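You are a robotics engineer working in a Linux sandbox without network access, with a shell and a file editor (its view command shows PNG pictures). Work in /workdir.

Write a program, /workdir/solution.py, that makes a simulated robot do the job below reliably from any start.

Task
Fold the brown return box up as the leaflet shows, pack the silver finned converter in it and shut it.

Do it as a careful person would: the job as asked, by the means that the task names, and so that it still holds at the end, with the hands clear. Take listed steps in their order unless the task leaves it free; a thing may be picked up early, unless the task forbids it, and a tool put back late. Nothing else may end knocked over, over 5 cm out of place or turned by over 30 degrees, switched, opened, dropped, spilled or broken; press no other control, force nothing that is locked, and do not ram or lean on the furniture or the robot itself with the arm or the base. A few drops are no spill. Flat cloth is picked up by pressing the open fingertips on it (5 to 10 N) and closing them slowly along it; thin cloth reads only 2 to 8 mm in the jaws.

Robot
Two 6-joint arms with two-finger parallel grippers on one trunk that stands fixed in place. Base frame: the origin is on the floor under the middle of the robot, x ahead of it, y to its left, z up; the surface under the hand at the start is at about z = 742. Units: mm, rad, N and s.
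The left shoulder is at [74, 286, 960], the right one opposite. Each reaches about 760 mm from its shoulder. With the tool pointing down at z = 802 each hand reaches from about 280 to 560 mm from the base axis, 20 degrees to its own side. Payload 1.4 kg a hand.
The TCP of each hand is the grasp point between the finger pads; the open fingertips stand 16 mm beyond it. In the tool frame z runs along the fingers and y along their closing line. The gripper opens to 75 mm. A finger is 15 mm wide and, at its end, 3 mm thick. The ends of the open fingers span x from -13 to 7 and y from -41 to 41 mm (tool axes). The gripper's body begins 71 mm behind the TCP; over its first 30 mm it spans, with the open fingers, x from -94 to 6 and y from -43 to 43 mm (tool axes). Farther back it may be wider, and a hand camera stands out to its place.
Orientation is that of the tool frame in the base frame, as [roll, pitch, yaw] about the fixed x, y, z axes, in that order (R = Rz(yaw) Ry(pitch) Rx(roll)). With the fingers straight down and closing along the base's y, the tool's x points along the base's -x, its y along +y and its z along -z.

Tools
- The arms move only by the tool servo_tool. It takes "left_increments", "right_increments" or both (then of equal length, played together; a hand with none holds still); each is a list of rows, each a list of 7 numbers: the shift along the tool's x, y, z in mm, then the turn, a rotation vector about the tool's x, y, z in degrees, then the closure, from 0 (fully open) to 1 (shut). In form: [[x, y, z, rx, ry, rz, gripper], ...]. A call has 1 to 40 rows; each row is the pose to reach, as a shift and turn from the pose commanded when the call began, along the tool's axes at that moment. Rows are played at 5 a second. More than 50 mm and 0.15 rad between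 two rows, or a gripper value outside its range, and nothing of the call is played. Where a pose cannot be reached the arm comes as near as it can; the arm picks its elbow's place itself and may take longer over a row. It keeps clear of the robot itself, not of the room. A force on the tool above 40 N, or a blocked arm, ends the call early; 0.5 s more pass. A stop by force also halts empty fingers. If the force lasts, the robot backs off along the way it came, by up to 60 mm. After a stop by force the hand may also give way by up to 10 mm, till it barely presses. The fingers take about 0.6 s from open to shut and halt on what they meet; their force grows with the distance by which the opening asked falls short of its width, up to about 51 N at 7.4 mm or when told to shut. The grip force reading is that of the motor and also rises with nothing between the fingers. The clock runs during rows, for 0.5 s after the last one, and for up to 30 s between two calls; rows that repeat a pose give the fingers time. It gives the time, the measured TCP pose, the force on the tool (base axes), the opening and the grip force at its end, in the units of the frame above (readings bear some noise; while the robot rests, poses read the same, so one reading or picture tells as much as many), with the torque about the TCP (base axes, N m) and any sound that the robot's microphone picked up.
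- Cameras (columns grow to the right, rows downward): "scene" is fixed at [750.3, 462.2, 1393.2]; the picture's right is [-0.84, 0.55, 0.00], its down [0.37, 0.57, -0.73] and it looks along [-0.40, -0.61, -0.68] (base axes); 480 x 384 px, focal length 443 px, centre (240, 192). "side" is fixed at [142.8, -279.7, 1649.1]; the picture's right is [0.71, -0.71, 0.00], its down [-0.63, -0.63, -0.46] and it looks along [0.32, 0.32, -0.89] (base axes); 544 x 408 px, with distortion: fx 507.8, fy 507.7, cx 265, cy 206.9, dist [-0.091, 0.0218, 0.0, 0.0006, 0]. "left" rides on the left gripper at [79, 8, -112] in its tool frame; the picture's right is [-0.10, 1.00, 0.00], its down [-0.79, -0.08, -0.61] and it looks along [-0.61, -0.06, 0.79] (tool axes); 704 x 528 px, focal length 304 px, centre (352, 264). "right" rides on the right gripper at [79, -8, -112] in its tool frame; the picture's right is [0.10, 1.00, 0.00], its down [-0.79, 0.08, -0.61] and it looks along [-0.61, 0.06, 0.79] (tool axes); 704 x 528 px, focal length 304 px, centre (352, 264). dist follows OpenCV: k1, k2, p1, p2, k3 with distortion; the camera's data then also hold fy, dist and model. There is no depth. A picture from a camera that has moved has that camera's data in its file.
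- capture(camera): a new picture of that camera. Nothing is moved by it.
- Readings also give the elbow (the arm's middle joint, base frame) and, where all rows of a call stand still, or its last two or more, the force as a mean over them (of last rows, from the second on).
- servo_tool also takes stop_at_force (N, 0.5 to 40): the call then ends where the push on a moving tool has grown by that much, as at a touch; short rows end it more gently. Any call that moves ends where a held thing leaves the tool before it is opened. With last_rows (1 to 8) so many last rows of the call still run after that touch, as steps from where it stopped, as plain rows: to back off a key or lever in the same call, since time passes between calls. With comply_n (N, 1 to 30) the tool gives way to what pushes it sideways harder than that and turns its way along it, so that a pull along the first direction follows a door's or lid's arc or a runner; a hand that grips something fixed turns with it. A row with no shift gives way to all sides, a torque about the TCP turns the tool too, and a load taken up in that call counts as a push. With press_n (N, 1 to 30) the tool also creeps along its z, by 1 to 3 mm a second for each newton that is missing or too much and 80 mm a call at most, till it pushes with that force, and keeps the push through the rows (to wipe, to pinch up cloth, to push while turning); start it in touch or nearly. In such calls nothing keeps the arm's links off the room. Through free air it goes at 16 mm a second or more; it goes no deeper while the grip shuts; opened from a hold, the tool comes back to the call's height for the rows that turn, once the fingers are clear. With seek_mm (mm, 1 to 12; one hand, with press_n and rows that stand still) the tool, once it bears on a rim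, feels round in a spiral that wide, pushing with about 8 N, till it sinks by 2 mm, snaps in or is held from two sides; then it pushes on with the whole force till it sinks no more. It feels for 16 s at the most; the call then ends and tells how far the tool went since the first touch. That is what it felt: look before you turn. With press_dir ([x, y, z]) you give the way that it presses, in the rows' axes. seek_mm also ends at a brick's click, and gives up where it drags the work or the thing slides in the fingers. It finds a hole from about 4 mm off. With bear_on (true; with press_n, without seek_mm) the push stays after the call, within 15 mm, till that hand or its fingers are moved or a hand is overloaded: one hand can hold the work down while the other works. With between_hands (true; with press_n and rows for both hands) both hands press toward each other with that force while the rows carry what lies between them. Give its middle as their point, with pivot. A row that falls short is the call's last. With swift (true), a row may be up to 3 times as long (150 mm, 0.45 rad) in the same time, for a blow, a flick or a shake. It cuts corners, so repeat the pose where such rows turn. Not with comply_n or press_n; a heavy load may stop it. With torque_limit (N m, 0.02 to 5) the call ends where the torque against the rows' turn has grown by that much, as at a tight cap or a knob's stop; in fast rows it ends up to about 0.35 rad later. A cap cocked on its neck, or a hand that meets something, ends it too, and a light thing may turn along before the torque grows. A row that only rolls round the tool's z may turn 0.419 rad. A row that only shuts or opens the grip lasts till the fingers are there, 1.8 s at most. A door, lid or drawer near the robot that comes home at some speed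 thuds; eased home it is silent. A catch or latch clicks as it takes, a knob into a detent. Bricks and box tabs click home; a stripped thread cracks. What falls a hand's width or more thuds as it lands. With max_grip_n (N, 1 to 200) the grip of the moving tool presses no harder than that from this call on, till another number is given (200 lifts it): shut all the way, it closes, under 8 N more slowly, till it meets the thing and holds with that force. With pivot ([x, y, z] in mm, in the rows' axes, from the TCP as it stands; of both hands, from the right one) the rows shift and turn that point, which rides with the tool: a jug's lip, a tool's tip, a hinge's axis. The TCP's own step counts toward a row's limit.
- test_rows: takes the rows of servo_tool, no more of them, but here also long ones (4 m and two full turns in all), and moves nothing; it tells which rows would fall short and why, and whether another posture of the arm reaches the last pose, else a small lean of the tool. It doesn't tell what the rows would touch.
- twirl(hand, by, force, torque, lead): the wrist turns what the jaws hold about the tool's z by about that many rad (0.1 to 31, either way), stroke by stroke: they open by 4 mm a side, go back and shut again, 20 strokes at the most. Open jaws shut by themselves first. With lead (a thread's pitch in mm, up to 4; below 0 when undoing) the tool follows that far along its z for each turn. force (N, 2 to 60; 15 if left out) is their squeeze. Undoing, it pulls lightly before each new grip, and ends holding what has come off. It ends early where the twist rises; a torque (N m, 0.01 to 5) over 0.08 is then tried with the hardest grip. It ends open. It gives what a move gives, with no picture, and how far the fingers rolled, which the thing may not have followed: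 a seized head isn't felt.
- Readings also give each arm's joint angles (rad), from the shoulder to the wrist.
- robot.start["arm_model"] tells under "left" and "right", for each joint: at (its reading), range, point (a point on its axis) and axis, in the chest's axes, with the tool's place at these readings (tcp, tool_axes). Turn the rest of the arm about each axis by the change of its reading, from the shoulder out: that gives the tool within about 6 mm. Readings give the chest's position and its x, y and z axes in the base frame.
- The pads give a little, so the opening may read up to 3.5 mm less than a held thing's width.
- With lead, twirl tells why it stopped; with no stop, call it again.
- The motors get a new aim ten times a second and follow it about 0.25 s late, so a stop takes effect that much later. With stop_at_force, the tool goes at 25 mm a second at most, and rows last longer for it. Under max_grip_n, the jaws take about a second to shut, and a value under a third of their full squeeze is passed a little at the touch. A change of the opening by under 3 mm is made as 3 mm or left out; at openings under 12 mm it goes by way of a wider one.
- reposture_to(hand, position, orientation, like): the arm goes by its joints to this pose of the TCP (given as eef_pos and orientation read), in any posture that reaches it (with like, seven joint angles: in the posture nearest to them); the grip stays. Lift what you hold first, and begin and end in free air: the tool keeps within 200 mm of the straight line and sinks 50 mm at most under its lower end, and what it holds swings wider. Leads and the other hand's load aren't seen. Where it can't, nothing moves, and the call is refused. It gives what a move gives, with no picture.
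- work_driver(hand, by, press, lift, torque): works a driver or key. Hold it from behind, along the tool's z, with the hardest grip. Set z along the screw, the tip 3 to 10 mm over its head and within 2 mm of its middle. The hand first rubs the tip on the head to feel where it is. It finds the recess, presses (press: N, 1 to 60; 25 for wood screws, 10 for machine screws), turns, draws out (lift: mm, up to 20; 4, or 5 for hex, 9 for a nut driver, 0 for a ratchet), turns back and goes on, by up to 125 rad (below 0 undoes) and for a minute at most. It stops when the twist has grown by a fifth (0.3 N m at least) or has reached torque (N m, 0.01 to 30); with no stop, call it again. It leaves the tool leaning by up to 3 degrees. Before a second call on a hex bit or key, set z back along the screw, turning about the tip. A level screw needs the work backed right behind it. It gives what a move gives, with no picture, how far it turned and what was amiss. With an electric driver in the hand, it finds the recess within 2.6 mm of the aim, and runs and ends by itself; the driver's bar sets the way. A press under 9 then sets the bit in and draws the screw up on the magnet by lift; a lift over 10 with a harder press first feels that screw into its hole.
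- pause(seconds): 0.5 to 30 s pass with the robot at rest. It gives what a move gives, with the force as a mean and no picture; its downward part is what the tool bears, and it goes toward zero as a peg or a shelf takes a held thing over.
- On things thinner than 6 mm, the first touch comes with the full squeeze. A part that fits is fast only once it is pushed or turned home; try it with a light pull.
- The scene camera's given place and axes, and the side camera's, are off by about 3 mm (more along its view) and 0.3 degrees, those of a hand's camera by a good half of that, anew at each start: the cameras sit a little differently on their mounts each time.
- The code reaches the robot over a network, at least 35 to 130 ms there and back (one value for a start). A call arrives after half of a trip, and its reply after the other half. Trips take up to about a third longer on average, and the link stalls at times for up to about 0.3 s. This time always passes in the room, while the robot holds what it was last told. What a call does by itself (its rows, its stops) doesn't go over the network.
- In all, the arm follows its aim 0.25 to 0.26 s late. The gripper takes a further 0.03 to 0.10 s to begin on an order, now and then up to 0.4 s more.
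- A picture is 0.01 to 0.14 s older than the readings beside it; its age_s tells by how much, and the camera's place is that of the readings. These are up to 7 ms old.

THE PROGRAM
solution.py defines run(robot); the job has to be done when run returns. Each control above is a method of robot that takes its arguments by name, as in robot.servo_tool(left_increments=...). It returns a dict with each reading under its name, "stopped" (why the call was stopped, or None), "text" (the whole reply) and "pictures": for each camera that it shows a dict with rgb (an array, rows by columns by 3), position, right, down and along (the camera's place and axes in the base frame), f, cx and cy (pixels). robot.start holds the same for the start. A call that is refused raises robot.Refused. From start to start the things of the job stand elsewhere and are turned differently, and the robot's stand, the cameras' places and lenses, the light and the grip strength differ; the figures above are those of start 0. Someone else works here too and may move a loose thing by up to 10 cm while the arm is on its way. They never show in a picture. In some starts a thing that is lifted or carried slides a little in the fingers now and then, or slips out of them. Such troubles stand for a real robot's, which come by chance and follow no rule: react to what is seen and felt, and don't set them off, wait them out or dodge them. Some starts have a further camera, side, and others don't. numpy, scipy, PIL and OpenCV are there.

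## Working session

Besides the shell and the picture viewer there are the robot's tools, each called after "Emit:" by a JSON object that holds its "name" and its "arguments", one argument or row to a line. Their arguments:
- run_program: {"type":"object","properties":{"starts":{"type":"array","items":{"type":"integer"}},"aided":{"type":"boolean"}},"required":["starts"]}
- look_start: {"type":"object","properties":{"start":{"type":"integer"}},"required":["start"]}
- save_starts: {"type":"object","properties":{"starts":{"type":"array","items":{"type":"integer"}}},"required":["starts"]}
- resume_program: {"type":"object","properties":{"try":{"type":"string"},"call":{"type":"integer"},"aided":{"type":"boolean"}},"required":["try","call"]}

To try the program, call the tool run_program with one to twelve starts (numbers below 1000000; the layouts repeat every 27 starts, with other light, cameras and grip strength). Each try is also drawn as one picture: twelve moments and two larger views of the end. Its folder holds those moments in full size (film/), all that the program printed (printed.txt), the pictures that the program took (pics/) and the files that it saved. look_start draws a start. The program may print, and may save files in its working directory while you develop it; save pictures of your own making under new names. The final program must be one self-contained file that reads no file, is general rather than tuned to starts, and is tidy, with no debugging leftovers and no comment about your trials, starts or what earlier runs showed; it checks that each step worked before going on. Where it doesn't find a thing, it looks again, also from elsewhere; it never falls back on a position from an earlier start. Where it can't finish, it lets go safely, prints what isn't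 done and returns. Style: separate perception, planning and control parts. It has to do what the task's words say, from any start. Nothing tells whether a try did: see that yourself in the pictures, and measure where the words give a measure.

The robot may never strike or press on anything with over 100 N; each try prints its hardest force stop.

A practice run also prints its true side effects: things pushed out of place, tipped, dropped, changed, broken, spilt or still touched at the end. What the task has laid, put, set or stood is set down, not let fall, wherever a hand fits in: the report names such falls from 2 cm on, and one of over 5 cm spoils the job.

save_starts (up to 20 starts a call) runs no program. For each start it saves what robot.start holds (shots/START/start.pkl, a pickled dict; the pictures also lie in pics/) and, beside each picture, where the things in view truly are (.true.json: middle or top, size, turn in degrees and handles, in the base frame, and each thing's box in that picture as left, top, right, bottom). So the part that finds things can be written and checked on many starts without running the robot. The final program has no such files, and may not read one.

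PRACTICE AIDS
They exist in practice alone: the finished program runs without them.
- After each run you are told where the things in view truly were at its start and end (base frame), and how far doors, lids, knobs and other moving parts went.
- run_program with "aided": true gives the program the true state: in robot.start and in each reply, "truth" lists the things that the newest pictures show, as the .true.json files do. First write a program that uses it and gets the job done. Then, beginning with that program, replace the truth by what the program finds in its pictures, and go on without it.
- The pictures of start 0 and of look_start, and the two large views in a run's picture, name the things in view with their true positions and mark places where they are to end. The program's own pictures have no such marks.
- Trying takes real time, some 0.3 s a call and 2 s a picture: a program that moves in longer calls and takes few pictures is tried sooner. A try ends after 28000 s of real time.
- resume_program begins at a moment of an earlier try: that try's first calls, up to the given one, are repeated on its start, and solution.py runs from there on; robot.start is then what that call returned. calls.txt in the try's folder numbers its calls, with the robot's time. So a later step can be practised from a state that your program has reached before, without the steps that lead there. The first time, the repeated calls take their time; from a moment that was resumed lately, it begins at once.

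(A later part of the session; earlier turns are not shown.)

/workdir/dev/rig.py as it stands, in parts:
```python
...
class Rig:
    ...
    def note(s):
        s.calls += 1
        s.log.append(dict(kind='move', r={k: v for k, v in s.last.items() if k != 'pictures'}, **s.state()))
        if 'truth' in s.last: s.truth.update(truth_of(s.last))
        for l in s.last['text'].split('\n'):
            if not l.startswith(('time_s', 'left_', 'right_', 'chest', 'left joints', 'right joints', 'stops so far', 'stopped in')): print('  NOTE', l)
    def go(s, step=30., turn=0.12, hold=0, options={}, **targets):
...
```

```bash
cd /workdir; awk '$1>=293 && $1<=346' runs/070_start79/trace.txt | sed -E 's/ (lfe|rfe|lbe|rbe)-?[0-9]+//g' | cut -c1-200
```

```text
293 r aim (-109 12 108) is (-108 12 111) open 41.9 F[0.3 0.2 0.1] o[0.2 -0.2 26.3] | [390.2, 62.0, 90.5] ls81 rs83 fw53 wt35
294 r aim (-44 12 64) is (-44 12 64) open 41.9 F[-3.2 -3.6 1.0] o[0.1 0.1 26.7] | [390.2, 62.0, 90.5] ls81 rs83 fw80 wt41
295 r aim (-29 12 59) is (-31 12 59) open 41.9 F[-2.7 -2.3 2.5] o[0.6 -0.2 26.0] | [390.2, 62.0, 90.5] ls81 rs83 fw89 wt49 iw4
296 r aim (-22 12 53) is (-25 12 53) open 42.1 F[0.8 -1.9 5.1] o[-0.5 -1.2 26.9] | [390.2, 62.0, 90.5] ls82 rs84 fw91 wt58 iw7
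297 r aim (-19 12 53) is (-24 12 52) open 42.0 F[-2.2 -2.1 3.6] o[0.1 0.1 26.9] | [390.2, 62.0, 90.5] ls82 rs84 fw91 wt61 iw8
298 r aim (-13 11 47) is (-23 12 46) open 42.2 F[-3.3 -2.9 7.8] o[-0.6 -0.9 26.5] | [390.2, 62.0, 90.5] ls83 rs84 fw91 wt68 iw14
299 r aim (-9 11 47) is (-22 12 44) open 42.0 F[-2.0 -5.3 7.6] o[-1.1 -1.1 26.7] | [390.2, 62.0, 90.5] ls84 rs84 fw91 wt71 iw16
300 r aim (-5 11 41) is (-21 12 42) open 39.3 F[-0.8 -3.6 10.1] o[-1.1 -0.3 26.9] | [390.2, 62.0, 90.5] ls85 rs85 fw91 wt73 iw19
301 r aim (-1 11 37) is (-21 12 41) open 39.0 F[-1.4 -5.5 10.8] o[0.3 0.9 26.9] | [390.2, 62.0, 90.5] ls86 rs86 fw91 wt72 iw23
302 r aim (1 11 27) is (-24 12 22) open 36.1 F[-0.5 -0.4 6.0] o[-0.5 -0.6 26.3] | [390.2, 62.2, 90.3] ls90 rs90 fw90 wt94 iw41
303 r aim (6 10 34) is (-22 14 17) open 36.1 F[3.8 3.3 2.5] o[-0.2 -0.6 27.6] | [390.2, 62.0, 90.5] ls90 rs90 fw90 wt97 iw42
304 r aim (-38 13 4) is (-38 13 4) open 29.2 F[0.1 0.3 -0.2] o[0.7 -0.2 1.9] | [389.6, 62.0, 90.7] ls89 rs89 fw88 wt93 iw54
305 l aim (29 9 5) is (33 10 2) open 0.0 F[-0.8 1.1 30.5] o[0.3 0.2 0.5] | [389.6, 62.0, 90.7] ls89 rs89 fw88 wt93 iw54
306 r aim (-52 12 6) is (-52 13 4) open 29.2 F[1.0 -1.5 4.6] o[-1.9 1.9 30.1] | [389.6, 62.0, 90.7] ls89 rs89 fw88 wt93 iw54
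307 r aim (-51 12 7) is (-52 13 4) open 15.0 F[2.2 0.3 -0.1] o[-0.2 1.2 30.1] | [389.6, 62.0, 90.7] ls87 rs87 fw89 wt73 iw97
308 r aim (-45 13 12) is (-45 13 12) open 13.8 F[-0.1 -1.1 -0.9] o[1.9 0.1 0.9] | [390.6, 63.0, 90.7] ls87 rs87 fw89 wt72 iw100 bw3
309 l aim (31 11 7) is (31 11 7) open 0.0 F[0.5 -0.4 -0.5] o[0.1 1.1 0.0] | [390.6, 63.0, 90.7] ls87 rs87 fw89 wt72 iw101 bw3
310 r aim (-45 13 12) is (-45 13 12) open 13.5 F[-0.2 0.0 0.2] o[-0.1 -0.8 0.2] | [390.6, 63.0, 90.7] ls87 rs87 fw89 wt71 iw101 bw3
311 r aim (-45 13 12) is (-45 13 12) open 24.1 F[0.6 0.4 -0.3] o[-0.7 -0.3 0.1] | [390.8, 59.4, 91.1] ls87 rs87 fw88 wt70 iw87
312 r aim (-44 6 105) is (-46 9 102) open 23.5 F[5.7 4.0 0.1] o[-0.4 -0.1 0.8] | [392.8, 55.2, 92.4] ls77 rs79 fw54 wt52 iw56
313 l aim (31 11 7) is (31 10 7) open 0.0 F[-0.5 0.8 0.9] o[1.8 2.5 -0.2] | [392.8, 55.2, 92.4] ls77 rs79 fw54 wt52 iw56
314 l aim (31 11 7) is (31 10 7) open 0.0 F[-0.4 0.1 0.7] o[2.9 2.1 0.1] | [392.8, 55.2, 92.4] ls77 rs79 fw54 wt52 iw56
315 l aim (62 10 105) is (63 12 97) open 0.0 F[0.2 -1.3 -1.3] o[2.4 2.5 0.4] | [392.4, 55.2, 92.6] ls75 rs77 fw54 wt52 iw56
316 N  F | [392.4, 55.2, 92.6] ls75 rs77 fw54 wt52 iw56
317 r aim (-164 38 165) is (-164 38 162) open 0.0 F[1.2 1.4 0.7] o[-0.2 0.1 -0.7] | [392.4, 55.2, 92.6] ls75 rs77 fw54 wt52 iw56
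318 N  F | [392.4, 55.2, 92.6] ls75 rs77 fw54 wt52 iw56
319 l aim (166 32 165) is (164 34 162) open 0.0 F[-0.5 0.8 -1.1] o[2.3 0.7 0.3] | [392.4, 55.1, 92.5] ls75 fw54 wt52 iw56
322 r aim (-164 41 165) is (-162 42 162) open 0.0 F[0.7 1.2 0.2] o[-0.1 0.0 -0.5] | [392.4, 55.1, 92.5] ls75 fw54 wt52 iw56
323 l aim (34 12 72) is (36 8 73) open 0.0 F[0.4 0.2 1.2] o[1.4 1.3 -1.3] | [392.4, 55.2, 92.6] ls75 rs77 fw54 wt52 iw56
325 l aim (34 12 16) is (34 8 19) open 0.0 F[0.3 0.3 0.9] o[1.4 1.1 -0.6] | [392.4, 55.2, 92.6] ls75 rs77 fw54 wt52 iw56
326 l aim (34 12 5) is (36 13 2) open 0.0 F[1.7 -0.4 25.5] o[0.3 0.8 -0.2] | [391.4, 56.0, 92.8] ls81 rs83 fw54 wt52 iw56
328 r aim (-79 12 108) is (-80 12 108) open 42.0 F[-3.0 -1.3 -0.3] o[2.0 -0.1 24.2] | [391.4, 56.0, 92.8] ls81 rs83 fw54 wt52 iw56
329 r aim (-40 12 47) is (-42 13 49) open 42.0 F[-2.1 -0.7 1.3] o[2.0 -0.9 23.5] | [391.4, 56.0, 92.8] ls81 rs83 fw54 wt54 iw56
330 r aim (-30 12 44) is (-33 13 45) open 42.1 F[-6.0 -4.6 3.0] o[1.6 -0.9 25.0] | [391.4, 56.0, 92.8] ls82 rs83 fw65 wt55 iw58
331 r aim (-27 11 44) is (-31 13 44) open 42.1 F[-2.9 -3.9 1.7] o[1.4 -1.1 24.2] | [391.4, 56.0, 92.8] ls83 rs83 fw69 wt54 iw58
332 r aim (-19 11 39) is (-24 13 41) open 39.3 F[-1.7 -1.9 4.5] o[1.0 -0.1 24.5] | [391.4, 56.2, 92.6] ls87 rs83 fw78 wt54 iw58
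333 r aim (-16 11 37) is (-22 13 39) open 39.3 F[-4.2 -3.7 5.6] o[2.1 -0.8 24.9] | [391.4, 56.2, 92.6] ls90 rs83 fw81 wt54 iw58
334 r aim (-15 11 26) is (-21 12 37) open 36.4 F[-4.8 -3.5 7.3] o[1.7 -1.3 24.5] | [391.4, 56.2, 92.6] ls93 rs83 fw84 wt54 iw58
335 r aim (-13 11 20) is (-20 13 37) open 36.3 F[-2.6 -3.1 9.8] o[2.0 -0.9 24.3] | [391.4, 56.2, 92.6] ls93 rs83 fw85 wt54 iw58
336 r aim (-51 12 6) is (-50 13 34) open 32.1 F[-1.9 -5.8 14.1] o[2.4 -0.9 24.5] | [391.4, 56.2, 92.6] ls93 rs83 fw90 wt26 iw87
337 r aim (-51 12 6) is (-50 13 34) open 32.1 F[-2.1 -4.4 8.4] o[1.0 -1.2 26.2] | [391.4, 56.2, 92.6] ls93 rs83 fw90 wt26 iw87
338 r aim (-51 12 6) is (-50 13 34) open 32.1 F[-2.3 -3.8 9.1] o[0.9 -0.1 24.6] | [391.4, 56.2, 92.6] ls93 rs83 fw91 wt26 iw87
339 r aim (-51 12 105) is (-54 13 102) open 29.4 F[5.9 4.6 0.3] o[1.0 -0.8 25.2] | [391.4, 56.2, 92.6] ls81 rs83 fw54 wt47 iw57
340 l aim (33 11 5) is (33 13 7) open 0.0 F[-1.3 0.2 -0.8] o[-0.3 -0.9 -0.9] | [390.8, 55.8, 92.4] ls75 rs78 fw54 wt47 iw57
341 l aim (33 11 5) is (34 13 7) open 0.0 F[-1.8 -0.6 -0.1] o[0.3 -0.1 -0.6] | [390.8, 55.8, 92.4] ls75 rs78 fw54 wt47 iw57
342 l aim (64 11 105) is (65 13 102) open 0.0 F[0.0 -1.1 -0.8] o[0.7 -0.7 -1.0] | [390.8, 55.8, 92.4] ls74 rs77 fw54 wt47 iw57
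343 r aim (-163 43 165) is (-162 43 165) open 0.0 F[1.4 1.3 0.4] o[-0.5 -0.4 -0.6] | [390.8, 55.8, 92.4] ls74 rs77 fw54 wt47 iw57
344 l aim (167 27 165) is (166 29 163) open 0.0 F[0.2 0.3 -0.3] o[2.3 0.9 1.4] | [390.9, 55.9, 92.6] ls74 fw54 wt47 iw57
```

```bash
cd /workdir; for s in 60 66 80 63 54 62 55; do echo "--- $s"; grep -E "^==|STOP|Trying" runs/070_start$s/log.txt | grep -v "attempts [01]," | sed -E 's/; the commanded.*//; s/stopped in //; s/the held thing left the tool/SLIP/' | cut -c1-140; done
```

```text
--- 60
   STOP call 124 row 22 (right hand): SLIP
Trying to put the converter out of the way: what the fingers held slipped out.
== 1 put the converter out of the way: ok, attempts 3, call 162, t 296
== 2 lay the blank straight: ok, attempts 3, call 196, t 377
== 7 fold in the left front ear: ok, attempts 2, call 277, t 587
== 9 turn the box crosswise: ok, attempts 2, call 315, t 673
== 14 fold in the left back ear: ok, attempts 2, call 408, t 890
== 16 fold in the right back ear: ok, attempts 2, call 433, t 965
--- 66
   STOP call 173 row 25 (right hand): SLIP
Trying to put the converter out of the way: what the fingers held slipped out.
== 1 put the converter out of the way: ok, attempts 4, call 212, t 373
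== 2 lay the blank straight: ok, attempts 2, call 235, t 426
== 14 fold in the left back ear: ok, attempts 2, call 434, t 900
--- 80
== 2 lay the blank straight: ok, attempts 3, call 165, t 303
   STOP call 195 row 15 (right hand): the arm was blocked (hand on something outside)
Trying to fold up the right side: row 15 (right hand): the arm was blocked (hand on something outside)
== 4 fold up the right side: ok, attempts 2, call 223, t 414
== 7 fold in the left front ear: ok, attempts 2, call 268, t 547
== 14 fold in the left back ear: ok, attempts 2, call 385, t 818
== 16 fold in the right back ear: ok, attempts 2, call 407, t 888
--- 63
== 7 fold in the left front ear: ok, attempts 2, call 226, t 464
== 9 turn the box crosswise: ok, attempts 2, call 261, t 548
   STOP call 304 row 10 (right hand): SLIP
== 14 fold in the left back ear: ok, attempts 2, call 349, t 748
== 16 fold in the right back ear: ok, attempts 2, call 371, t 822
--- 54
== 9 turn the box crosswise: ok, attempts 2, call 251, t 514
   STOP call 294 row 3 (right hand): SLIP
== 14 fold in the left back ear: ok, attempts 2, call 353, t 730
== 21 crease the right wing: ok, attempts 2, call 440, t 960
--- 62
== 9 turn the box crosswise: ok, attempts 2, call 250, t 518
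   STOP call 309 row 8 (right hand): SLIP
== 14 fold in the left back ear: ok, attempts 2, call 351, t 731
--- 55
== 1 put the converter out of the way: ok, attempts 2, call 160, t 287
== 7 fold in the left front ear: ok, attempts 2, call 252, t 528
== 9 turn the box crosswise: ok, attempts 2, call 287, t 614
== 14 fold in the left back ear: ok, attempts 2, call 367, t 803
Trying to fold in the right back ear: a panel is out of reach.
Trying to fold in the right back ear: a panel is out of reach.
Trying to fold in the right back ear: a panel is out of reach.
== 16 fold in the right back ear: FAILED, attempts 3, call 411, t 905
```

```bash
cd /workdir; awk '($1>=299 && $1<=304) || ($1>=328 && $1<=338)' runs/070_start79/trace.txt | sed -E 's/ (lbe|rbe)-?[0-9]+//g; s/F\[.*\| \[[^]]*\]//' | cut -c1-200; echo; awk '($1>=352 && $1<=364)' runs/070_start79/trace.txt | sed -E 's/ (lbe|rbe)-?[0-9]+//g; s/F\[.*\| \[[^]]*\]//' | cut -c1-200; sed -n 130,215p src/2_models.py
```

```text
299 r aim (-9 11 47) is (-22 12 44) open 42.0  ls84 rs84 lfe102 rfe101 fw91 wt71 iw16
300 r aim (-5 11 41) is (-21 12 42) open 39.3  ls85 rs85 lfe102 rfe101 fw91 wt73 iw19
301 r aim (-1 11 37) is (-21 12 41) open 39.0  ls86 rs86 lfe102 rfe101 fw91 wt72 iw23
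302 r aim (1 11 27) is (-24 12 22) open 36.1  ls90 rs90 lfe93 rfe93 fw90 wt94 iw41
303 r aim (6 10 34) is (-22 14 17) open 36.1  ls90 rs90 lfe92 rfe92 fw90 wt97 iw42
304 r aim (-38 13 4) is (-38 13 4) open 29.2  ls89 rs89 lfe89 rfe89 fw88 wt93 iw54
328 r aim (-79 12 108) is (-80 12 108) open 42.0  ls81 rs83 lfe85 rfe84 fw54 wt52 iw56
329 r aim (-40 12 47) is (-42 13 49) open 42.0  ls81 rs83 lfe85 rfe84 fw54 wt54 iw56
330 r aim (-30 12 44) is (-33 13 45) open 42.1  ls82 rs83 lfe98 rfe85 fw65 wt55 iw58
331 r aim (-27 11 44) is (-31 13 44) open 42.1  ls83 rs83 lfe103 rfe86 fw69 wt54 iw58
332 r aim (-19 11 39) is (-24 13 41) open 39.3  ls87 rs83 lfe116 rfe87 fw78 wt54 iw58
333 r aim (-16 11 37) is (-22 13 39) open 39.3  ls90 rs83 lfe121 rfe88 fw81 wt54 iw58
334 r aim (-15 11 26) is (-21 12 37) open 36.4  ls93 rs83 lfe126 rfe88 fw84 wt54 iw58
335 r aim (-13 11 20) is (-20 13 37) open 36.3  ls93 rs83 lfe126 rfe88 fw85 wt54 iw58
336 r aim (-51 12 6) is (-50 13 34) open 32.1  ls93 rs83 lfe125 rfe90 fw90 wt26 iw87
337 r aim (-51 12 6) is (-50 13 34) open 32.1  ls93 rs83 lfe125 rfe91 fw90 wt26 iw87
338 r aim (-51 12 6) is (-50 13 34) open 32.1  ls93 rs83 lfe125 rfe92 fw91 wt26 iw87

352 r aim (-82 12 110) is (-87 11 111) open 42.2  ls81 rs83 lfe85 rfe85 fw54 wt47 iw57
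353 r aim (-41 12 50) is (-43 14 50) open 42.2  ls81 rs83 lfe85 rfe85 fw55 wt50 iw57
354 r aim (-31 12 47) is (-35 14 47) open 42.2  ls81 rs83 lfe92 rfe85 fw63 wt54 iw57
355 r aim (-27 10 47) is (-32 14 45) open 42.2  ls81 rs83 lfe95 rfe85 fw66 wt54 iw57
356 r aim (-16 9 41) is (-23 13 41) open 39.3  ls86 rs83 lfe112 rfe87 fw78 wt54 iw57
357 r aim (-14 8 40) is (-22 13 40) open 39.3  ls87 rs83 lfe115 rfe88 fw80 wt54 iw57
358 r aim (-13 8 29) is (-19 13 36) open 36.5  ls93 rs83 lfe125 rfe89 fw87 wt54 iw58
359 r aim (-14 7 23) is (-20 12 36) open 36.5  ls93 rs83 lfe125 rfe89 fw87 wt54 iw58
360 r aim (-52 12 6) is (-48 13 33) open 31.9  ls93 rs83 lfe124 rfe96 fw91 wt29 iw85
361 r aim (-52 12 6) is (-48 13 33) open 31.9  ls93 rs83 lfe124 rfe100 fw91 wt29 iw85
362 r aim (-52 12 6) is (-48 13 33) open 31.9  ls93 rs83 lfe123 rfe102 fw92 wt29 iw85
363 r aim (-52 12 105) is (-55 15 99) open 29.1  ls81 rs83 lfe85 rfe85 fw54 wt47 iw57
364 l aim (33 12 5) is (32 14 7) open 0.0  ls75 rs80 lfe85 rfe85 fw54 wt47 iw57
    return half + flipped(half)


SIDE = [(45.7, 81.5), (45.7, 119.5), (-45.7, 119.5), (-45.7, 81.5)]
FRONT_EAR = [(-45.7, 84.5), (-45.7, 117.5), (-74, 117.5), (-94, 107.5), (-94, 84.5)]
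BACK_EAR = [(91.5, 84.5), (91.5, 107.5), (71.3, 117.5), (45.7, 117.5), (45.7, 84.5)]
WING = [(168.7, 77), (157.3, 107), (127, 107), (113.9, 100.6), (104.7, 94.3), (98.6, 88.3), (95.2, 83.3), (93.5, 77)]
SLOT = [(-39.7, 26.6), (-44, 26.6), (-44, 62.6), (-39.7, 62.6)]
# name: the panel it hangs on, a point on the crease, the crease's axis (folding inward is positive), outline
PANELS = {
    "base": (None, None, None, mirrored([(49, 81.5), (-49, 81.5)])),
    "left side": ("base", (0, 81.5), (1, 0), SIDE),
    "right side": ("base", (0, -81.5), (-1, 0), flipped(SIDE)),
    "left front ear": ("left side", (-45.7, 0), (0, 1), FRONT_EAR),
    "right front ear": ("right side", (-45.7, 0), (0, 1), flipped(FRONT_EAR)),
    "left back ear": ("left side", (45.7, 0), (0, -1), BACK_EAR),
    "right back ear": ("right side", (45.7, 0), (0, -1), flipped(BACK_EAR)),
    "front wall": ("base", (-49, 0), (0, 1), mirrored([(-49, 81.5), (-54, 83), (-87, 83)])),
    "wall top": ("front wall", (-87, 0), (0, 1), mirrored([(-87, 78.5), (-94, 78.5)])),
    "inner wall": ("wall top", (-94, 0), (0, 1),
                   mirrored([(-94, 78.5), (-129, 75.6), (-129, 62), (-132, 60), (-132, 29), (-129, 27)])),
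    "back wall": ("base", (49, 0), (0, -1), mirrored([(87, 81.5), (49, 81.5)])),
    "lid": ("back wall", (87, 0), (0, -1),
            mirrored([(175.5, 78), (168.7, 78), (168.7, 77), (93.5, 77), (93.5, 78), (87, 78)])),
    "left wing": ("lid", (0, 77), (1, 0), WING),
    "right wing": ("lid", (0, -77), (-1, 0), flipped(WING)),
    "flap": ("lid", (175, 0), (0, -1), mirrored([(205, 60.5), (175, 72.5)])),
}
FRONT = ("front wall", "wall top", "inner wall")
BACK = ("back wall", "lid", "flap")
FOLD_RANGES = {
    "left side": (0, 100), "right side": (0, 100), "left front ear": (0, 140), "right front ear": (0, 140),
    "left back ear": (-95, 115), "right back ear": (-95, 115), "front wall": (0, 92), "wall top": (0, 100), "inner wall": (0, 110),
    "back wall": (0, 92), "lid": (-8, 100), "left wing": (0, 112), "right wing": (0, 112), "flap": (0, 110),
}
OUTLINES = {name: np.array(panel[3], np.float32) for name, panel in PANELS.items()}


def at_height(points, z):
    return np.c_[points, np.full(len(points), z)]


@dataclass(frozen=True)
class Box:
    """Where the box lies, as (x, y, yaw), and how far each panel is folded on its crease."""

    place: np.ndarray
    angles: dict = field(default_factory=lambda: dict.fromkeys(PANELS, 0.0))

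    @property
    def frame(self):
        return on_table(self.place)

    def at(self, place):
        return replace(self, place=np.array(place, float))

    def folded(self, angles):
        return replace(self, angles={**self.angles, **angles})

    @cached_property
    def panels(self):
        """For each panel, the pose that takes its points in the flat blank to where they are now."""
        frames = {"base": self.frame}
        for name, (parent, point, axis, _) in list(PANELS.items())[1:]:
            R, hinge = rodrigues((*axis, 0), self.angles[name] * DEG), np.array([*point, CARD / 2])
            frames[name] = frames[parent] @ pose(R, hinge - R @ hinge)
        return frames

    def edges_seen_from(self, eye):
        """The points of the cut edges and folded creases that no panel hides from the eye, and their directions."""
        number, points, faces, normals, on_crease = PANEL_EDGES
        frames = np.array(list(self.panels.values()))
        R, t = frames[:, :3, :3], frames[:, :3, 3]
        eyes = np.einsum("pji,pj->pi", R, eye - t)
        rays, sharp = eyes[number] - points, np.abs(list(self.angles.values()))[number] > 20
        face_shows, cut_shows = (rays * faces).sum(1) > 0, (rays * normals).sum(1) > 0
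        shows = np.where(on_crease, face_shows & sharp, face_shows | cut_shows)
        number, points, normals = number[shows], points[shows], normals[shows]
        placed = np.einsum("nij,nj->ni", R[number], points) + t[number]
        local = (placed - t[:, None]) @ R
        share = (CARD / 2 - local[..., 2]) / (eyes[:, None, 2] - local[..., 2] + 1e-9)
        panel, point = np.nonzero((share > 0.008) & (share < 1))
        hits = local[panel, point, :2] + share[panel, point, None] * (eyes[panel, :2] - local[panel, point, :2])
        u, v = np.clip(hits - MAP_CORNER + 0.5, 0, np.array(PANEL_MAP.shape[::-1]) - 1).astype(int).T
        clear = np.ones(len(placed), bool)
        clear[point[(PANEL_MAP[v, u] == panel) & (panel != number[point])]] = False
```

```bash
cd /workdir; grep -A9 "== 3 fold" runs/070_start80/log.txt | cut -c1-170;  awk '($1>=187 && $1<=223)' runs/070_start80/trace.txt | cut -c1-150 | grep -v "165) is"
```

```text
== 3 fold up the left side: ok, attempts 1, call 181, t 336
  look 12 (call 187) [364.2, 149.2, -0.0] misfit 0.02 err [-7.6, -3.2, -0.5] rs 0/1 
  look 13 (call 190) [364.5, 148.9, -0.2] misfit 0.02 err [-7.3, -3.5, -0.6] rs 0/1 
   STOP call 195 stopped in row 15 (right hand): the arm was blocked (hand on something outside); the commanded pose is now the
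   call 195 stops so far: 1
Trying to fold up the right side: stopped in row 15 (right hand): the arm was blocked (hand on something outside); the commanded pose is now the measured one.
   call 196 stops so far: 1
   call 197 stops so far: 1
   call 198 stops so far: 1
   call 199 stops so far: 1
188 l aim (0 52 14) is (2 53 16) open 45.1 F[1.3 -0.6 1.5] o[0.1 0.6 -0.5] | [371.8, 152.4, 0.4] ls71
189 l aim (0 52 3) is (-2 52 2) open 45.1 F[-0.5 6.3 20.8] o[-0.5 0.0 0.2] | [371.8, 152.4, 0.4] ls71
191 r aim (0 -129 70) is (1 -130 72) open 30.1 F[-1.6 -2.4 -1.3] o[1.4 6.0 20.1] | [371.8, 152.4, 0.4] ls71
192 r aim (0 -128 14) is (3 -128 17) open 30.1 F[0.4 0.2 0.6] o[0.1 4.6 18.8] | [371.8, 152.2, 0.3] ls71
193 r aim (0 -126 1) is (0 -131 0) open 30.1 F[1.7 0.7 4.1] o[1.5 5.7 20.0] | [371.8, 152.2, 0.3] ls71
194 r aim (0 -116 0) is (1 -117 1) open 31.8 F[-2.9 -20.5 3.5] o[0.6 6.8 21.0] | [371.8, 152.4, 0.4] ls71
195 r aim (0 -101 25) is (0 -101 25) open 30.1 F[-0.9 -1.8 -0.2] o[-0.9 1.2 4.2] | [372.4, 152.2, 0.6] ls71 rs13
196 r aim (0 -101 25) is (3 -94 26) open 30.1 F[-0.8 -0.3 0.4] o[-0.5 0.9 0.2] | [372.4, 151.6, 0.4] ls71 rs13
197 r aim (0 -101 25) is (3 -94 26) open 30.1 F[0.5 0.0 1.2] o[0.1 -0.4 0.3] | [372.2, 151.6, 0.7] ls71 rs13
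198 r aim (0 -106 105) is (2 -98 100) open 30.1 F[-1.3 -0.5 -2.1] o[-1.1 0.7 0.7] | [372.2, 151.6, 0.7] ls71 rs13
199 l aim (-2 48 7) is (-2 48 7) open 45.1 F[-0.8 0.7 1.7] o[-0.4 0.8 -1.3] | [372.2, 151.6, 0.7] ls71 rs13
200 l aim (-2 48 7) is (-2 48 7) open 45.1 F[-0.2 1.0 0.4] o[0.3 -0.2 -0.9] | [372.2, 151.6, 0.7] ls71 rs13
201 l aim (-6 76 105) is (-9 75 99) open 45.1 F[-0.3 0.9 -2.1] o[-1.2 0.6 -1.7] | [372.0, 151.6, 0.7] ls71 rs13
202 N  F | [372.0, 151.6, 0.7] ls71 rs13
204 N  F | [372.0, 151.6, 0.7] ls71 rs13
208 l aim (0 52 70) is (1 54 70) open 44.8 F[0.9 0.3 0.7] o[1.9 2.4 -0.3] | [372.0, 151.6, 0.7] ls71 rs13
210 l aim (0 52 14) is (2 53 16) open 44.8 F[1.7 0.7 0.6] o[2.4 1.5 0.1] | [372.0, 151.6, 0.7] ls71 rs13
211 l aim (0 52 3) is (-3 53 2) open 45.1 F[1.0 7.5 21.7] o[1.8 0.9 1.2] | [372.0, 151.6, 0.7] ls71 rs13
213 r aim (0 -130 70) is (0 -130 72) open 30.1 F[-2.8 -3.0 0.4] o[0.6 6.5 21.0] | [372.0, 151.4, 0.7] ls71 rs13
214 r aim (0 -128 14) is (2 -127 18) open 30.1 F[0.2 0.5 1.2] o[0.5 5.9 20.6] | [372.0, 151.4, 0.7] ls71 rs13
215 r aim (0 -126 1) is (0 -130 1) open 29.7 F[0.1 0.2 2.7] o[0.7 6.1 20.2] | [372.0, 151.4, 0.7] ls71 rs6
216 r aim (0 -116 0) is (1 -117 0) open 31.8 F[-3.0 -20.1 6.0] o[0.4 7.3 22.9] | [372.4, 151.4, 0.9] ls71 rs10
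217 r aim (0 -114 22) is (12 0 65) open 30.1 F[-2.6 -2.0 0.1] o[0.1 6.2 20.4] | [372.6, 151.4, 0.9] ls71 rs60
218 r aim (0 -129 16) is (-2 -127 13) open 30.1 F[4.6 5.4 -1.2] o[0.3 6.1 19.2] | [372.6, 151.2, 1.1] ls71 rs44
219 r aim (0 -113 0) is (0 -100 5) open 30.1 F[-1.5 -0.9 1.3] o[0.4 6.4 20.6] | [372.4, 150.6, 0.9] ls71 rs45
220 r aim (0 -57 19) is (-1 -56 14) open 30.1 F[-5.1 -3.2 0.3] o[-0.1 5.5 20.2] | [372.4, 150.4, 0.9] ls71 rs60
221 r aim (0 -99 75) is (-2 -101 69) open 30.1 F[-0.9 0.4 -0.9] o[0.8 5.4 20.3] | [372.2, 150.4, 0.7] ls71 rs60
```

```bash
cd /workdir; for s in 60 66 80 63 54 62 55; do echo "--- $s"; awk '/== 13 /{p=1} /== 18 /{p=0} p' runs/070_start$s/log.txt | grep look | sed -E 's/.*err \[[^]]*\]//' | grep -oE "[lr]be -?[0-9]+/[-0-9?]+" | tr '\n' ';'; echo; done; for s in 60 66; do awk '/== 0 /{p=1} /== 2 /{p=0} p' runs/070_start$s/log.txt | cut -c1-170; done
```

```text
--- 60
lbe -44/-44;lbe -44/-44;lbe 16/16;lbe 78/79;lbe 95/94;rbe 61/60;rbe 72/70;rbe 82/93;rbe 82/93;rbe 82/93;rbe 82/93;
--- 66
lbe -37/-38;lbe -37/-38;lbe 26/26;lbe 80/79;lbe 94/94;rbe 81/78;rbe 97/94;
--- 80
lbe -48/-48;lbe -47/-48;lbe 18/8;lbe 70/79;lbe 94/94;rbe 61/60;rbe 81/78;rbe 83/94;rbe 83/94;rbe 83/94;rbe 83/94;
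--- 63
lbe -41/-42;lbe -41/-42;lbe 17/16;lbe 78/79;lbe 93/94;rbe 58/56;rbe 80/77;rbe 83/94;rbe 83/94;rbe 83/94;rbe 83/94;
--- 54
lbe -38/-38;lbe -37/-38;lbe 17/16;lbe 79/79;lbe 94/93;rbe 76/74;rbe 96/94;
--- 62
lbe -39/-40;lbe -39/-40;lbe 21/21;lbe 78/79;lbe 94/94;rbe 63/59;rbe 96/94;
--- 55
lbe -40/-42;lbe -40/-42;lbe 20/20;lbe 77/79;lbe 93/94;rbe 59/59;rbe 59/59;rbe 59/59;rbe 60/59;rbe 60/59;rbe 60/59;rbe 60/59;rbe 60/59;
== 0 find the blank and calibrate the arms on it: ok, attempts 1, call 100, t 182
  look 2 (call 111) [482.2, 190.5, -30.3] misfit 0.02 err [-13.8, 8.9, 0.9]  
  converter 3 [376.8, -63.7, 76.0] score 2.59 true ([385.0, -67.0, 753.0], 74.0, 1)
  converter 4 [378.7, -60.5, 75.0] score 3.31 true ([385.0, -67.0, 753.0], 74.0, 1)
   STOP call 124 stopped in row 22 (right hand): the held thing left the tool; the commanded pose is now the measured one
Trying to put the converter out of the way: what the fingers held slipped out.
  look 5 (call 132) [482.9, 187.2, -30.3] misfit 0.02 err [-13.1, 5.6, 0.9]  
  converter 6 [434.9, -4.7, 17.0] score 2.59 true ([444.0, -8.0, 752.0], 16.0, 0)
  converter 7 [437.6, -1.8, 17.0] score 3.09 true ([444.0, -8.0, 752.0], 16.0, 0)
  converter 8 [552.0, -56.3, -1.0] score 2.72 true ([562.0, -52.0, 752.0], -1.0, 0)
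  look 9 (call 162) [482.1, 189.5, -30.3] misfit 0.02 err [-13.9, 7.9, 0.9]  
== 1 put the converter out of the way: ok, attempts 3, call 162, t 296
  look 10 (call 174) [355.2, 169.5, -6.4] misfit 0.01 err [-13.8, 5.7, 1.3]  
  look 11 (call 185) [369.4, 117.8, -3.6] misfit 0.01 err [-12.3, 5.1, 1.0]  
  look 12 (call 196) [361.5, 110.4, 0.7] misfit 0.01 err [-12.5, 6.0, 1.4]  
== 0 find the blank and calibrate the arms on it: ok, attempts 1, call 100, t 172
  converter 2 [234.5, -23.0, 64.0] score 2.50 true ([240.0, -25.0, 752.0], 63.0, 0)
  converter 3 [232.9, -28.4, 63.0] score 2.62 true ([240.0, -25.0, 752.0], 63.0, 0)
  converter 4 [292.4, -52.7, -1.0] score 2.92 true ([302.0, -48.0, 752.0], -1.0, 0)
  look 5 (call 131) [299.5, 168.0, 26.4] misfit 0.01 err [-10.5, 5.2, 0.9]  
  converter 6 [290.9, -49.2, 0.0] score 2.90 true ([302.0, -48.0, 752.0], -1.0, 0)
  converter 7 [289.9, -38.2, 0.0] score 2.85 true ([302.0, -48.0, 752.0], -1.0, 0)
  converter 8 [376.4, -56.2, 0.0] score 2.86 true ([387.0, -49.0, 752.0], -1.0, 0)
  look 9 (call 160) [299.8, 168.0, 26.4] misfit 0.01 err [-10.2, 5.2, 0.9]  
  converter 10 [377.9, -55.7, 0.0] score 2.89 true ([387.0, -49.0, 752.0], -1.0, 0)
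  converter 11 [378.4, -43.2, 0.0] score 2.76 true ([387.0, -49.0, 752.0], -1.0, 0)
   STOP call 173 stopped in row 25 (right hand): the held thing left the tool; the commanded pose is now the measured one
Trying to put the converter out of the way: what the fingers held slipped out.
  look 12 (call 181) [299.4, 167.6, 26.1] misfit 0.01 err [-10.6, 4.8, 0.6]  
  converter 13 [501.9, -38.2, 1.0] score 2.56 true ([510.0, -35.0, 752.0], 1.0, 0)
  converter 14 [500.7, -27.2, 1.0] score 2.80 true ([510.0, -35.0, 752.0], 1.0, 0)
  converter 15 [526.9, -62.2, 0.0] score 2.79 true ([534.0, -53.0, 752.0], 0.0, 0)
  look 16 (call 212) [300.1, 168.3, 26.3] misfit 0.01 err [-9.9, 5.5, 0.8]  
== 1 put the converter out of the way: ok, attempts 4, call 212, t 373
  look 17 (call 224) [357.8, 106.1, 13.4] misfit 0.01 err [-8.2, 5.9, 0.6]  
  look 18 (call 235) [364.1, 98.3, 5.9] misfit 0.02 err [-8.9, 6.9, 1.0]  
```

```bash
cd /workdir; for s in 79 80 63 54 62 55; do echo "--- $s"; grep -E "converter [0-9]|sightings" runs/070_start$s/log.txt | cut -c1-120; done; awk '/== 20 /{p=1} /== 22 /{p=0} p' runs/070_start54/log.txt | cut -c1-150;  awk '($1>=418 && $1<=440)' runs/070_start54/trace.txt | sed -E 's/ (l|r)(s|fe|be)-?[0-9]+//g; s/ (fw|wt|iw)[0-9]+//g' | cut -c1-150 | grep -v "165) is"
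```

```text
--- 79
  sightings 40 misses [2.7, 4.4, 5.5]
  converter 2 [357.1, -145.3, -14.0] score 3.00 true ([369.0, -142.0, 752.0], -13.0, 0)
  converter 3 [361.2, -136.5, -13.0] score 3.14 true ([369.0, -142.0, 752.0], -13.0, 0)
  converter 4 [553.5, -162.0, -1.0] score 2.80 true ([562.0, -154.0, 752.0], 0.0, 0)
--- 80
  sightings 44 misses [2.6, 4.2, 5.3]
  converter 2 [381.6, 7.3, 36.0] score 2.65 true ([383.0, 12.0, 752.0], -143.0, 0)
  converter 3 [381.3, 18.8, 36.0] score 3.20 true ([383.0, 12.0, 752.0], -143.0, 0)
  converter 4 [535.2, -13.2, 1.0] score 2.74 true ([534.0, 0.0, 752.0], -179.0, 0)
  converter 56 [535.2, -12.7, 0.0] score 2.72 true ([534.0, 0.0, 752.0], -179.0, 0)
  converter 58 [537.0, -3.2, 1.0] score 3.25 true ([534.0, 0.0, 752.0], -179.0, 0)
  converter 60 [367.1, 130.3, -7.0] score 2.79 true ([366.0, 130.0, 755.0], 173.0, 0)
--- 63
  sightings 44 misses [1.8, 3.4, 5.3]
  converter 2 [592.7, -105.9, -13.0] score 1.57 true ([593.0, -94.0, 752.0], -14.0, 0)
  converter 3 [595.2, -96.4, -15.0] score 2.72 true ([593.0, -94.0, 752.0], -14.0, 0)
  converter 4 [595.4, -91.3, -14.0] score 3.49 true ([593.0, -94.0, 752.0], -14.0, 0)
  converter 5 [554.9, -125.6, -1.0] score 2.87 true ([553.0, -106.0, 752.0], 0.0, 0)
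  converter 53 [554.4, -124.4, -1.0] score 2.82 true ([553.0, -106.0, 752.0], 0.0, 0)
  converter 55 [553.4, -108.9, 0.0] score 3.37 true ([553.0, -106.0, 752.0], 0.0, 0)
  converter 57 [367.6, 39.2, -11.0] score 2.92 true ([371.0, 49.0, 755.0], -10.0, 0)
--- 54
  sightings 43 misses [2.9, 4.3, 5.5]
  converter 2 [379.7, -201.5, 23.0] score 2.72 true ([377.0, -201.0, 752.0], -158.0, 0)
  converter 3 [378.8, -194.7, 25.0] score 2.67 true ([377.0, -201.0, 752.0], -158.0, 0)
  converter 4 [541.1, -209.5, -2.0] score 2.84 true ([537.0, -203.0, 752.0], 177.0, 0)
  converter 56 [541.5, -212.2, -2.0] score 2.91 true ([537.0, -203.0, 752.0], 177.0, 0)
  converter 58 [539.0, -199.7, 0.0] score 2.69 true ([537.0, -203.0, 752.0], 177.0, 0)
  converter 60 [376.2, 70.0, -9.0] score 2.91 true ([374.0, 61.0, 755.0], 170.0, 0)
--- 62
  sightings 34 misses [2.2, 3.9, 4.1]
  converter 2 [472.3, -103.6, 3.0] score 2.32 true ([468.0, -89.0, 752.0], -176.0, 0)
  converter 3 [467.6, -89.8, 3.0] score 2.78 true ([468.0, -89.0, 752.0], -176.0, 0)
  converter 4 [538.5, -117.8, 0.0] score 2.97 true ([534.0, -99.0, 752.0], -179.0, 0)
  converter 55 [536.5, -116.5, -1.0] score 2.90 true ([534.0, -99.0, 752.0], -179.0, 0)
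  converter 57 [534.0, -102.5, 0.0] score 2.70 true ([534.0, -99.0, 752.0], -179.0, 0)
  converter 59 [375.1, 72.3, -9.0] score 2.84 true ([367.0, 68.0, 755.0], 172.0, 0)
--- 55
  sightings 38 misses [2.1, 3.5, 7.1]
  converter 2 [327.7, -143.2, 16.0] score 2.93 true ([328.0, -132.0, 752.0], 17.0, 0)
  converter 3 [325.4, -133.9, 17.0] score 3.24 true ([328.0, -132.0, 752.0], 17.0, 0)
  converter 4 [408.2, -168.3, -1.0] score 2.98 true ([411.0, -154.0, 752.0], 0.0, 0)
  converter 6 [409.2, -167.1, -1.0] score 3.03 true ([411.0, -154.0, 752.0], 0.0, 0)
  converter 7 [409.7, -150.1, 0.0] score 3.31 true ([411.0, -154.0, 752.0], 0.0, 0)
  converter 8 [557.3, -167.5, 0.0] score 2.78 true ([556.0, -154.0, 752.0], 0.0, 0)
== 20 fold the left wing: ok, attempts 1, call 416, t 909
  look 48 (call 419) [378.0, 54.5, 81.4] misfit 0.03 err [-7.0, 11.5, 2.0] wt 81/93 iw 98/88 bw 43/39 rw 87/? 
  look 49 (call 428) [375.0, 44.6, 80.5] misfit 0.01 err [-10.0, 1.6, 1.1] wt 81/93 iw 98/88 bw 43/42 rw 87/? 
  look 50 (call 431) [376.8, 63.9, 81.8] misfit 0.01 err [-8.8, 3.5, 1.4] wt 81/93 iw 98/88 bw 43/42 rw 87/? 
  look 51 (call 440) [375.3, 63.2, 81.6] misfit 0.01 err [-9.9, 2.6, 1.0] wt 81/93 iw 98/88 bw 42/40 rw 94/? 
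== 21 crease the right wing: ok, attempts 2, call 440, t 960
  look 52 (call 449) [376.5, 62.5, 81.1] misfit 0.01 err [-9.3, 1.5, 0.8] wt 81/93 iw 98/87 bw 42/40 lw 92/94 
420 r aim (-50 2 14) is (-55 0 14) open 8.8 F[1.8 1.1 20.3] o[2.6 -0.5 -0.3] | [385.0, 43.0, 79.4] bw39 lw84
421 l aim (159 -86 118) is (159 -84 119) open 60.1 F[-1.2 0.0 0.5] o[1.1 0.4 20.6] | [385.0, 43.0, 79.4] bw39 rw84
422 l aim (110 -105 65) is (111 -106 70) open 28.1 F[0.4 0.2 0.3] o[1.2 0.4 20.2] | [385.0, 43.0, 79.4] bw39 rw84
423 l aim (107 -73 68) is (107 -75 68) open 24.2 F[2.2 0.8 -0.7] o[1.3 0.6 18.9] | [385.0, 43.0, 79.4] bw39 rw131
424 l aim (106 -47 69) is (104 -32 68) open 22.1 F[-0.4 0.8 0.1] o[2.1 1.0 20.4] | [385.0, 43.0, 79.4] bw41 lw84 rw85
425 l aim (110 -47 65) is (107 -33 64) open 2.1 F[-2.7 0.9 1.3] o[1.0 0.8 21.4] | [385.0, 43.0, 79.4] bw43 rw85
426 l aim (157 -35 134) is (156 -32 129) open 60.3 F[-0.3 -0.4 -0.5] o[0.4 0.5 20.4] | [385.0, 43.0, 79.4] bw42 rw85
429 r aim (-23 1 14) is (-27 0 14) open 8.8 F[0.8 1.0 9.3] o[1.9 0.4 1.6] | [385.6, 60.4, 80.4] bw42 lw84
432 r aim (-42 1 14) is (-46 0 14) open 8.8 F[-1.7 -2.0 19.2] o[-1.1 0.3 -0.3] | [385.6, 60.4, 80.4] bw42 lw84
433 l aim (161 -86 116) is (160 -85 120) open 60.1 F[-2.5 -1.3 0.2] o[-2.6 -2.3 19.2] | [385.6, 60.4, 80.4] bw42 rw85
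434 l aim (111 -105 64) is (112 -106 67) open 28.1 F[1.3 1.0 0.7] o[-1.4 -2.9 18.6] | [385.6, 60.6, 80.4] bw42 rw85
435 l aim (108 -73 67) is (108 -72 66) open 24.2 F[1.8 -0.5 -0.3] o[-1.7 -2.0 20.0] | [385.4, 60.6, 80.4] bw41 rw131
436 l aim (107 -47 68) is (105 -42 66) open 20.3 F[3.7 -0.1 -0.2] o[-2.4 -2.0 19.6] | [385.2, 60.6, 80.5] bw42 rw145
437 l aim (111 -47 64) is (110 -40 61) open 6.2 F[-3.1 -0.5 0.8] o[-0.7 -2.0 19.9] | [385.2, 60.6, 80.5] bw43 rw172
438 l aim (159 -35 132) is (158 -34 129) open 59.8 F[-1.6 -1.9 -1.0] o[-1.5 -1.5 19.7] | [385.2, 60.6, 80.5] bw40 rw94
```

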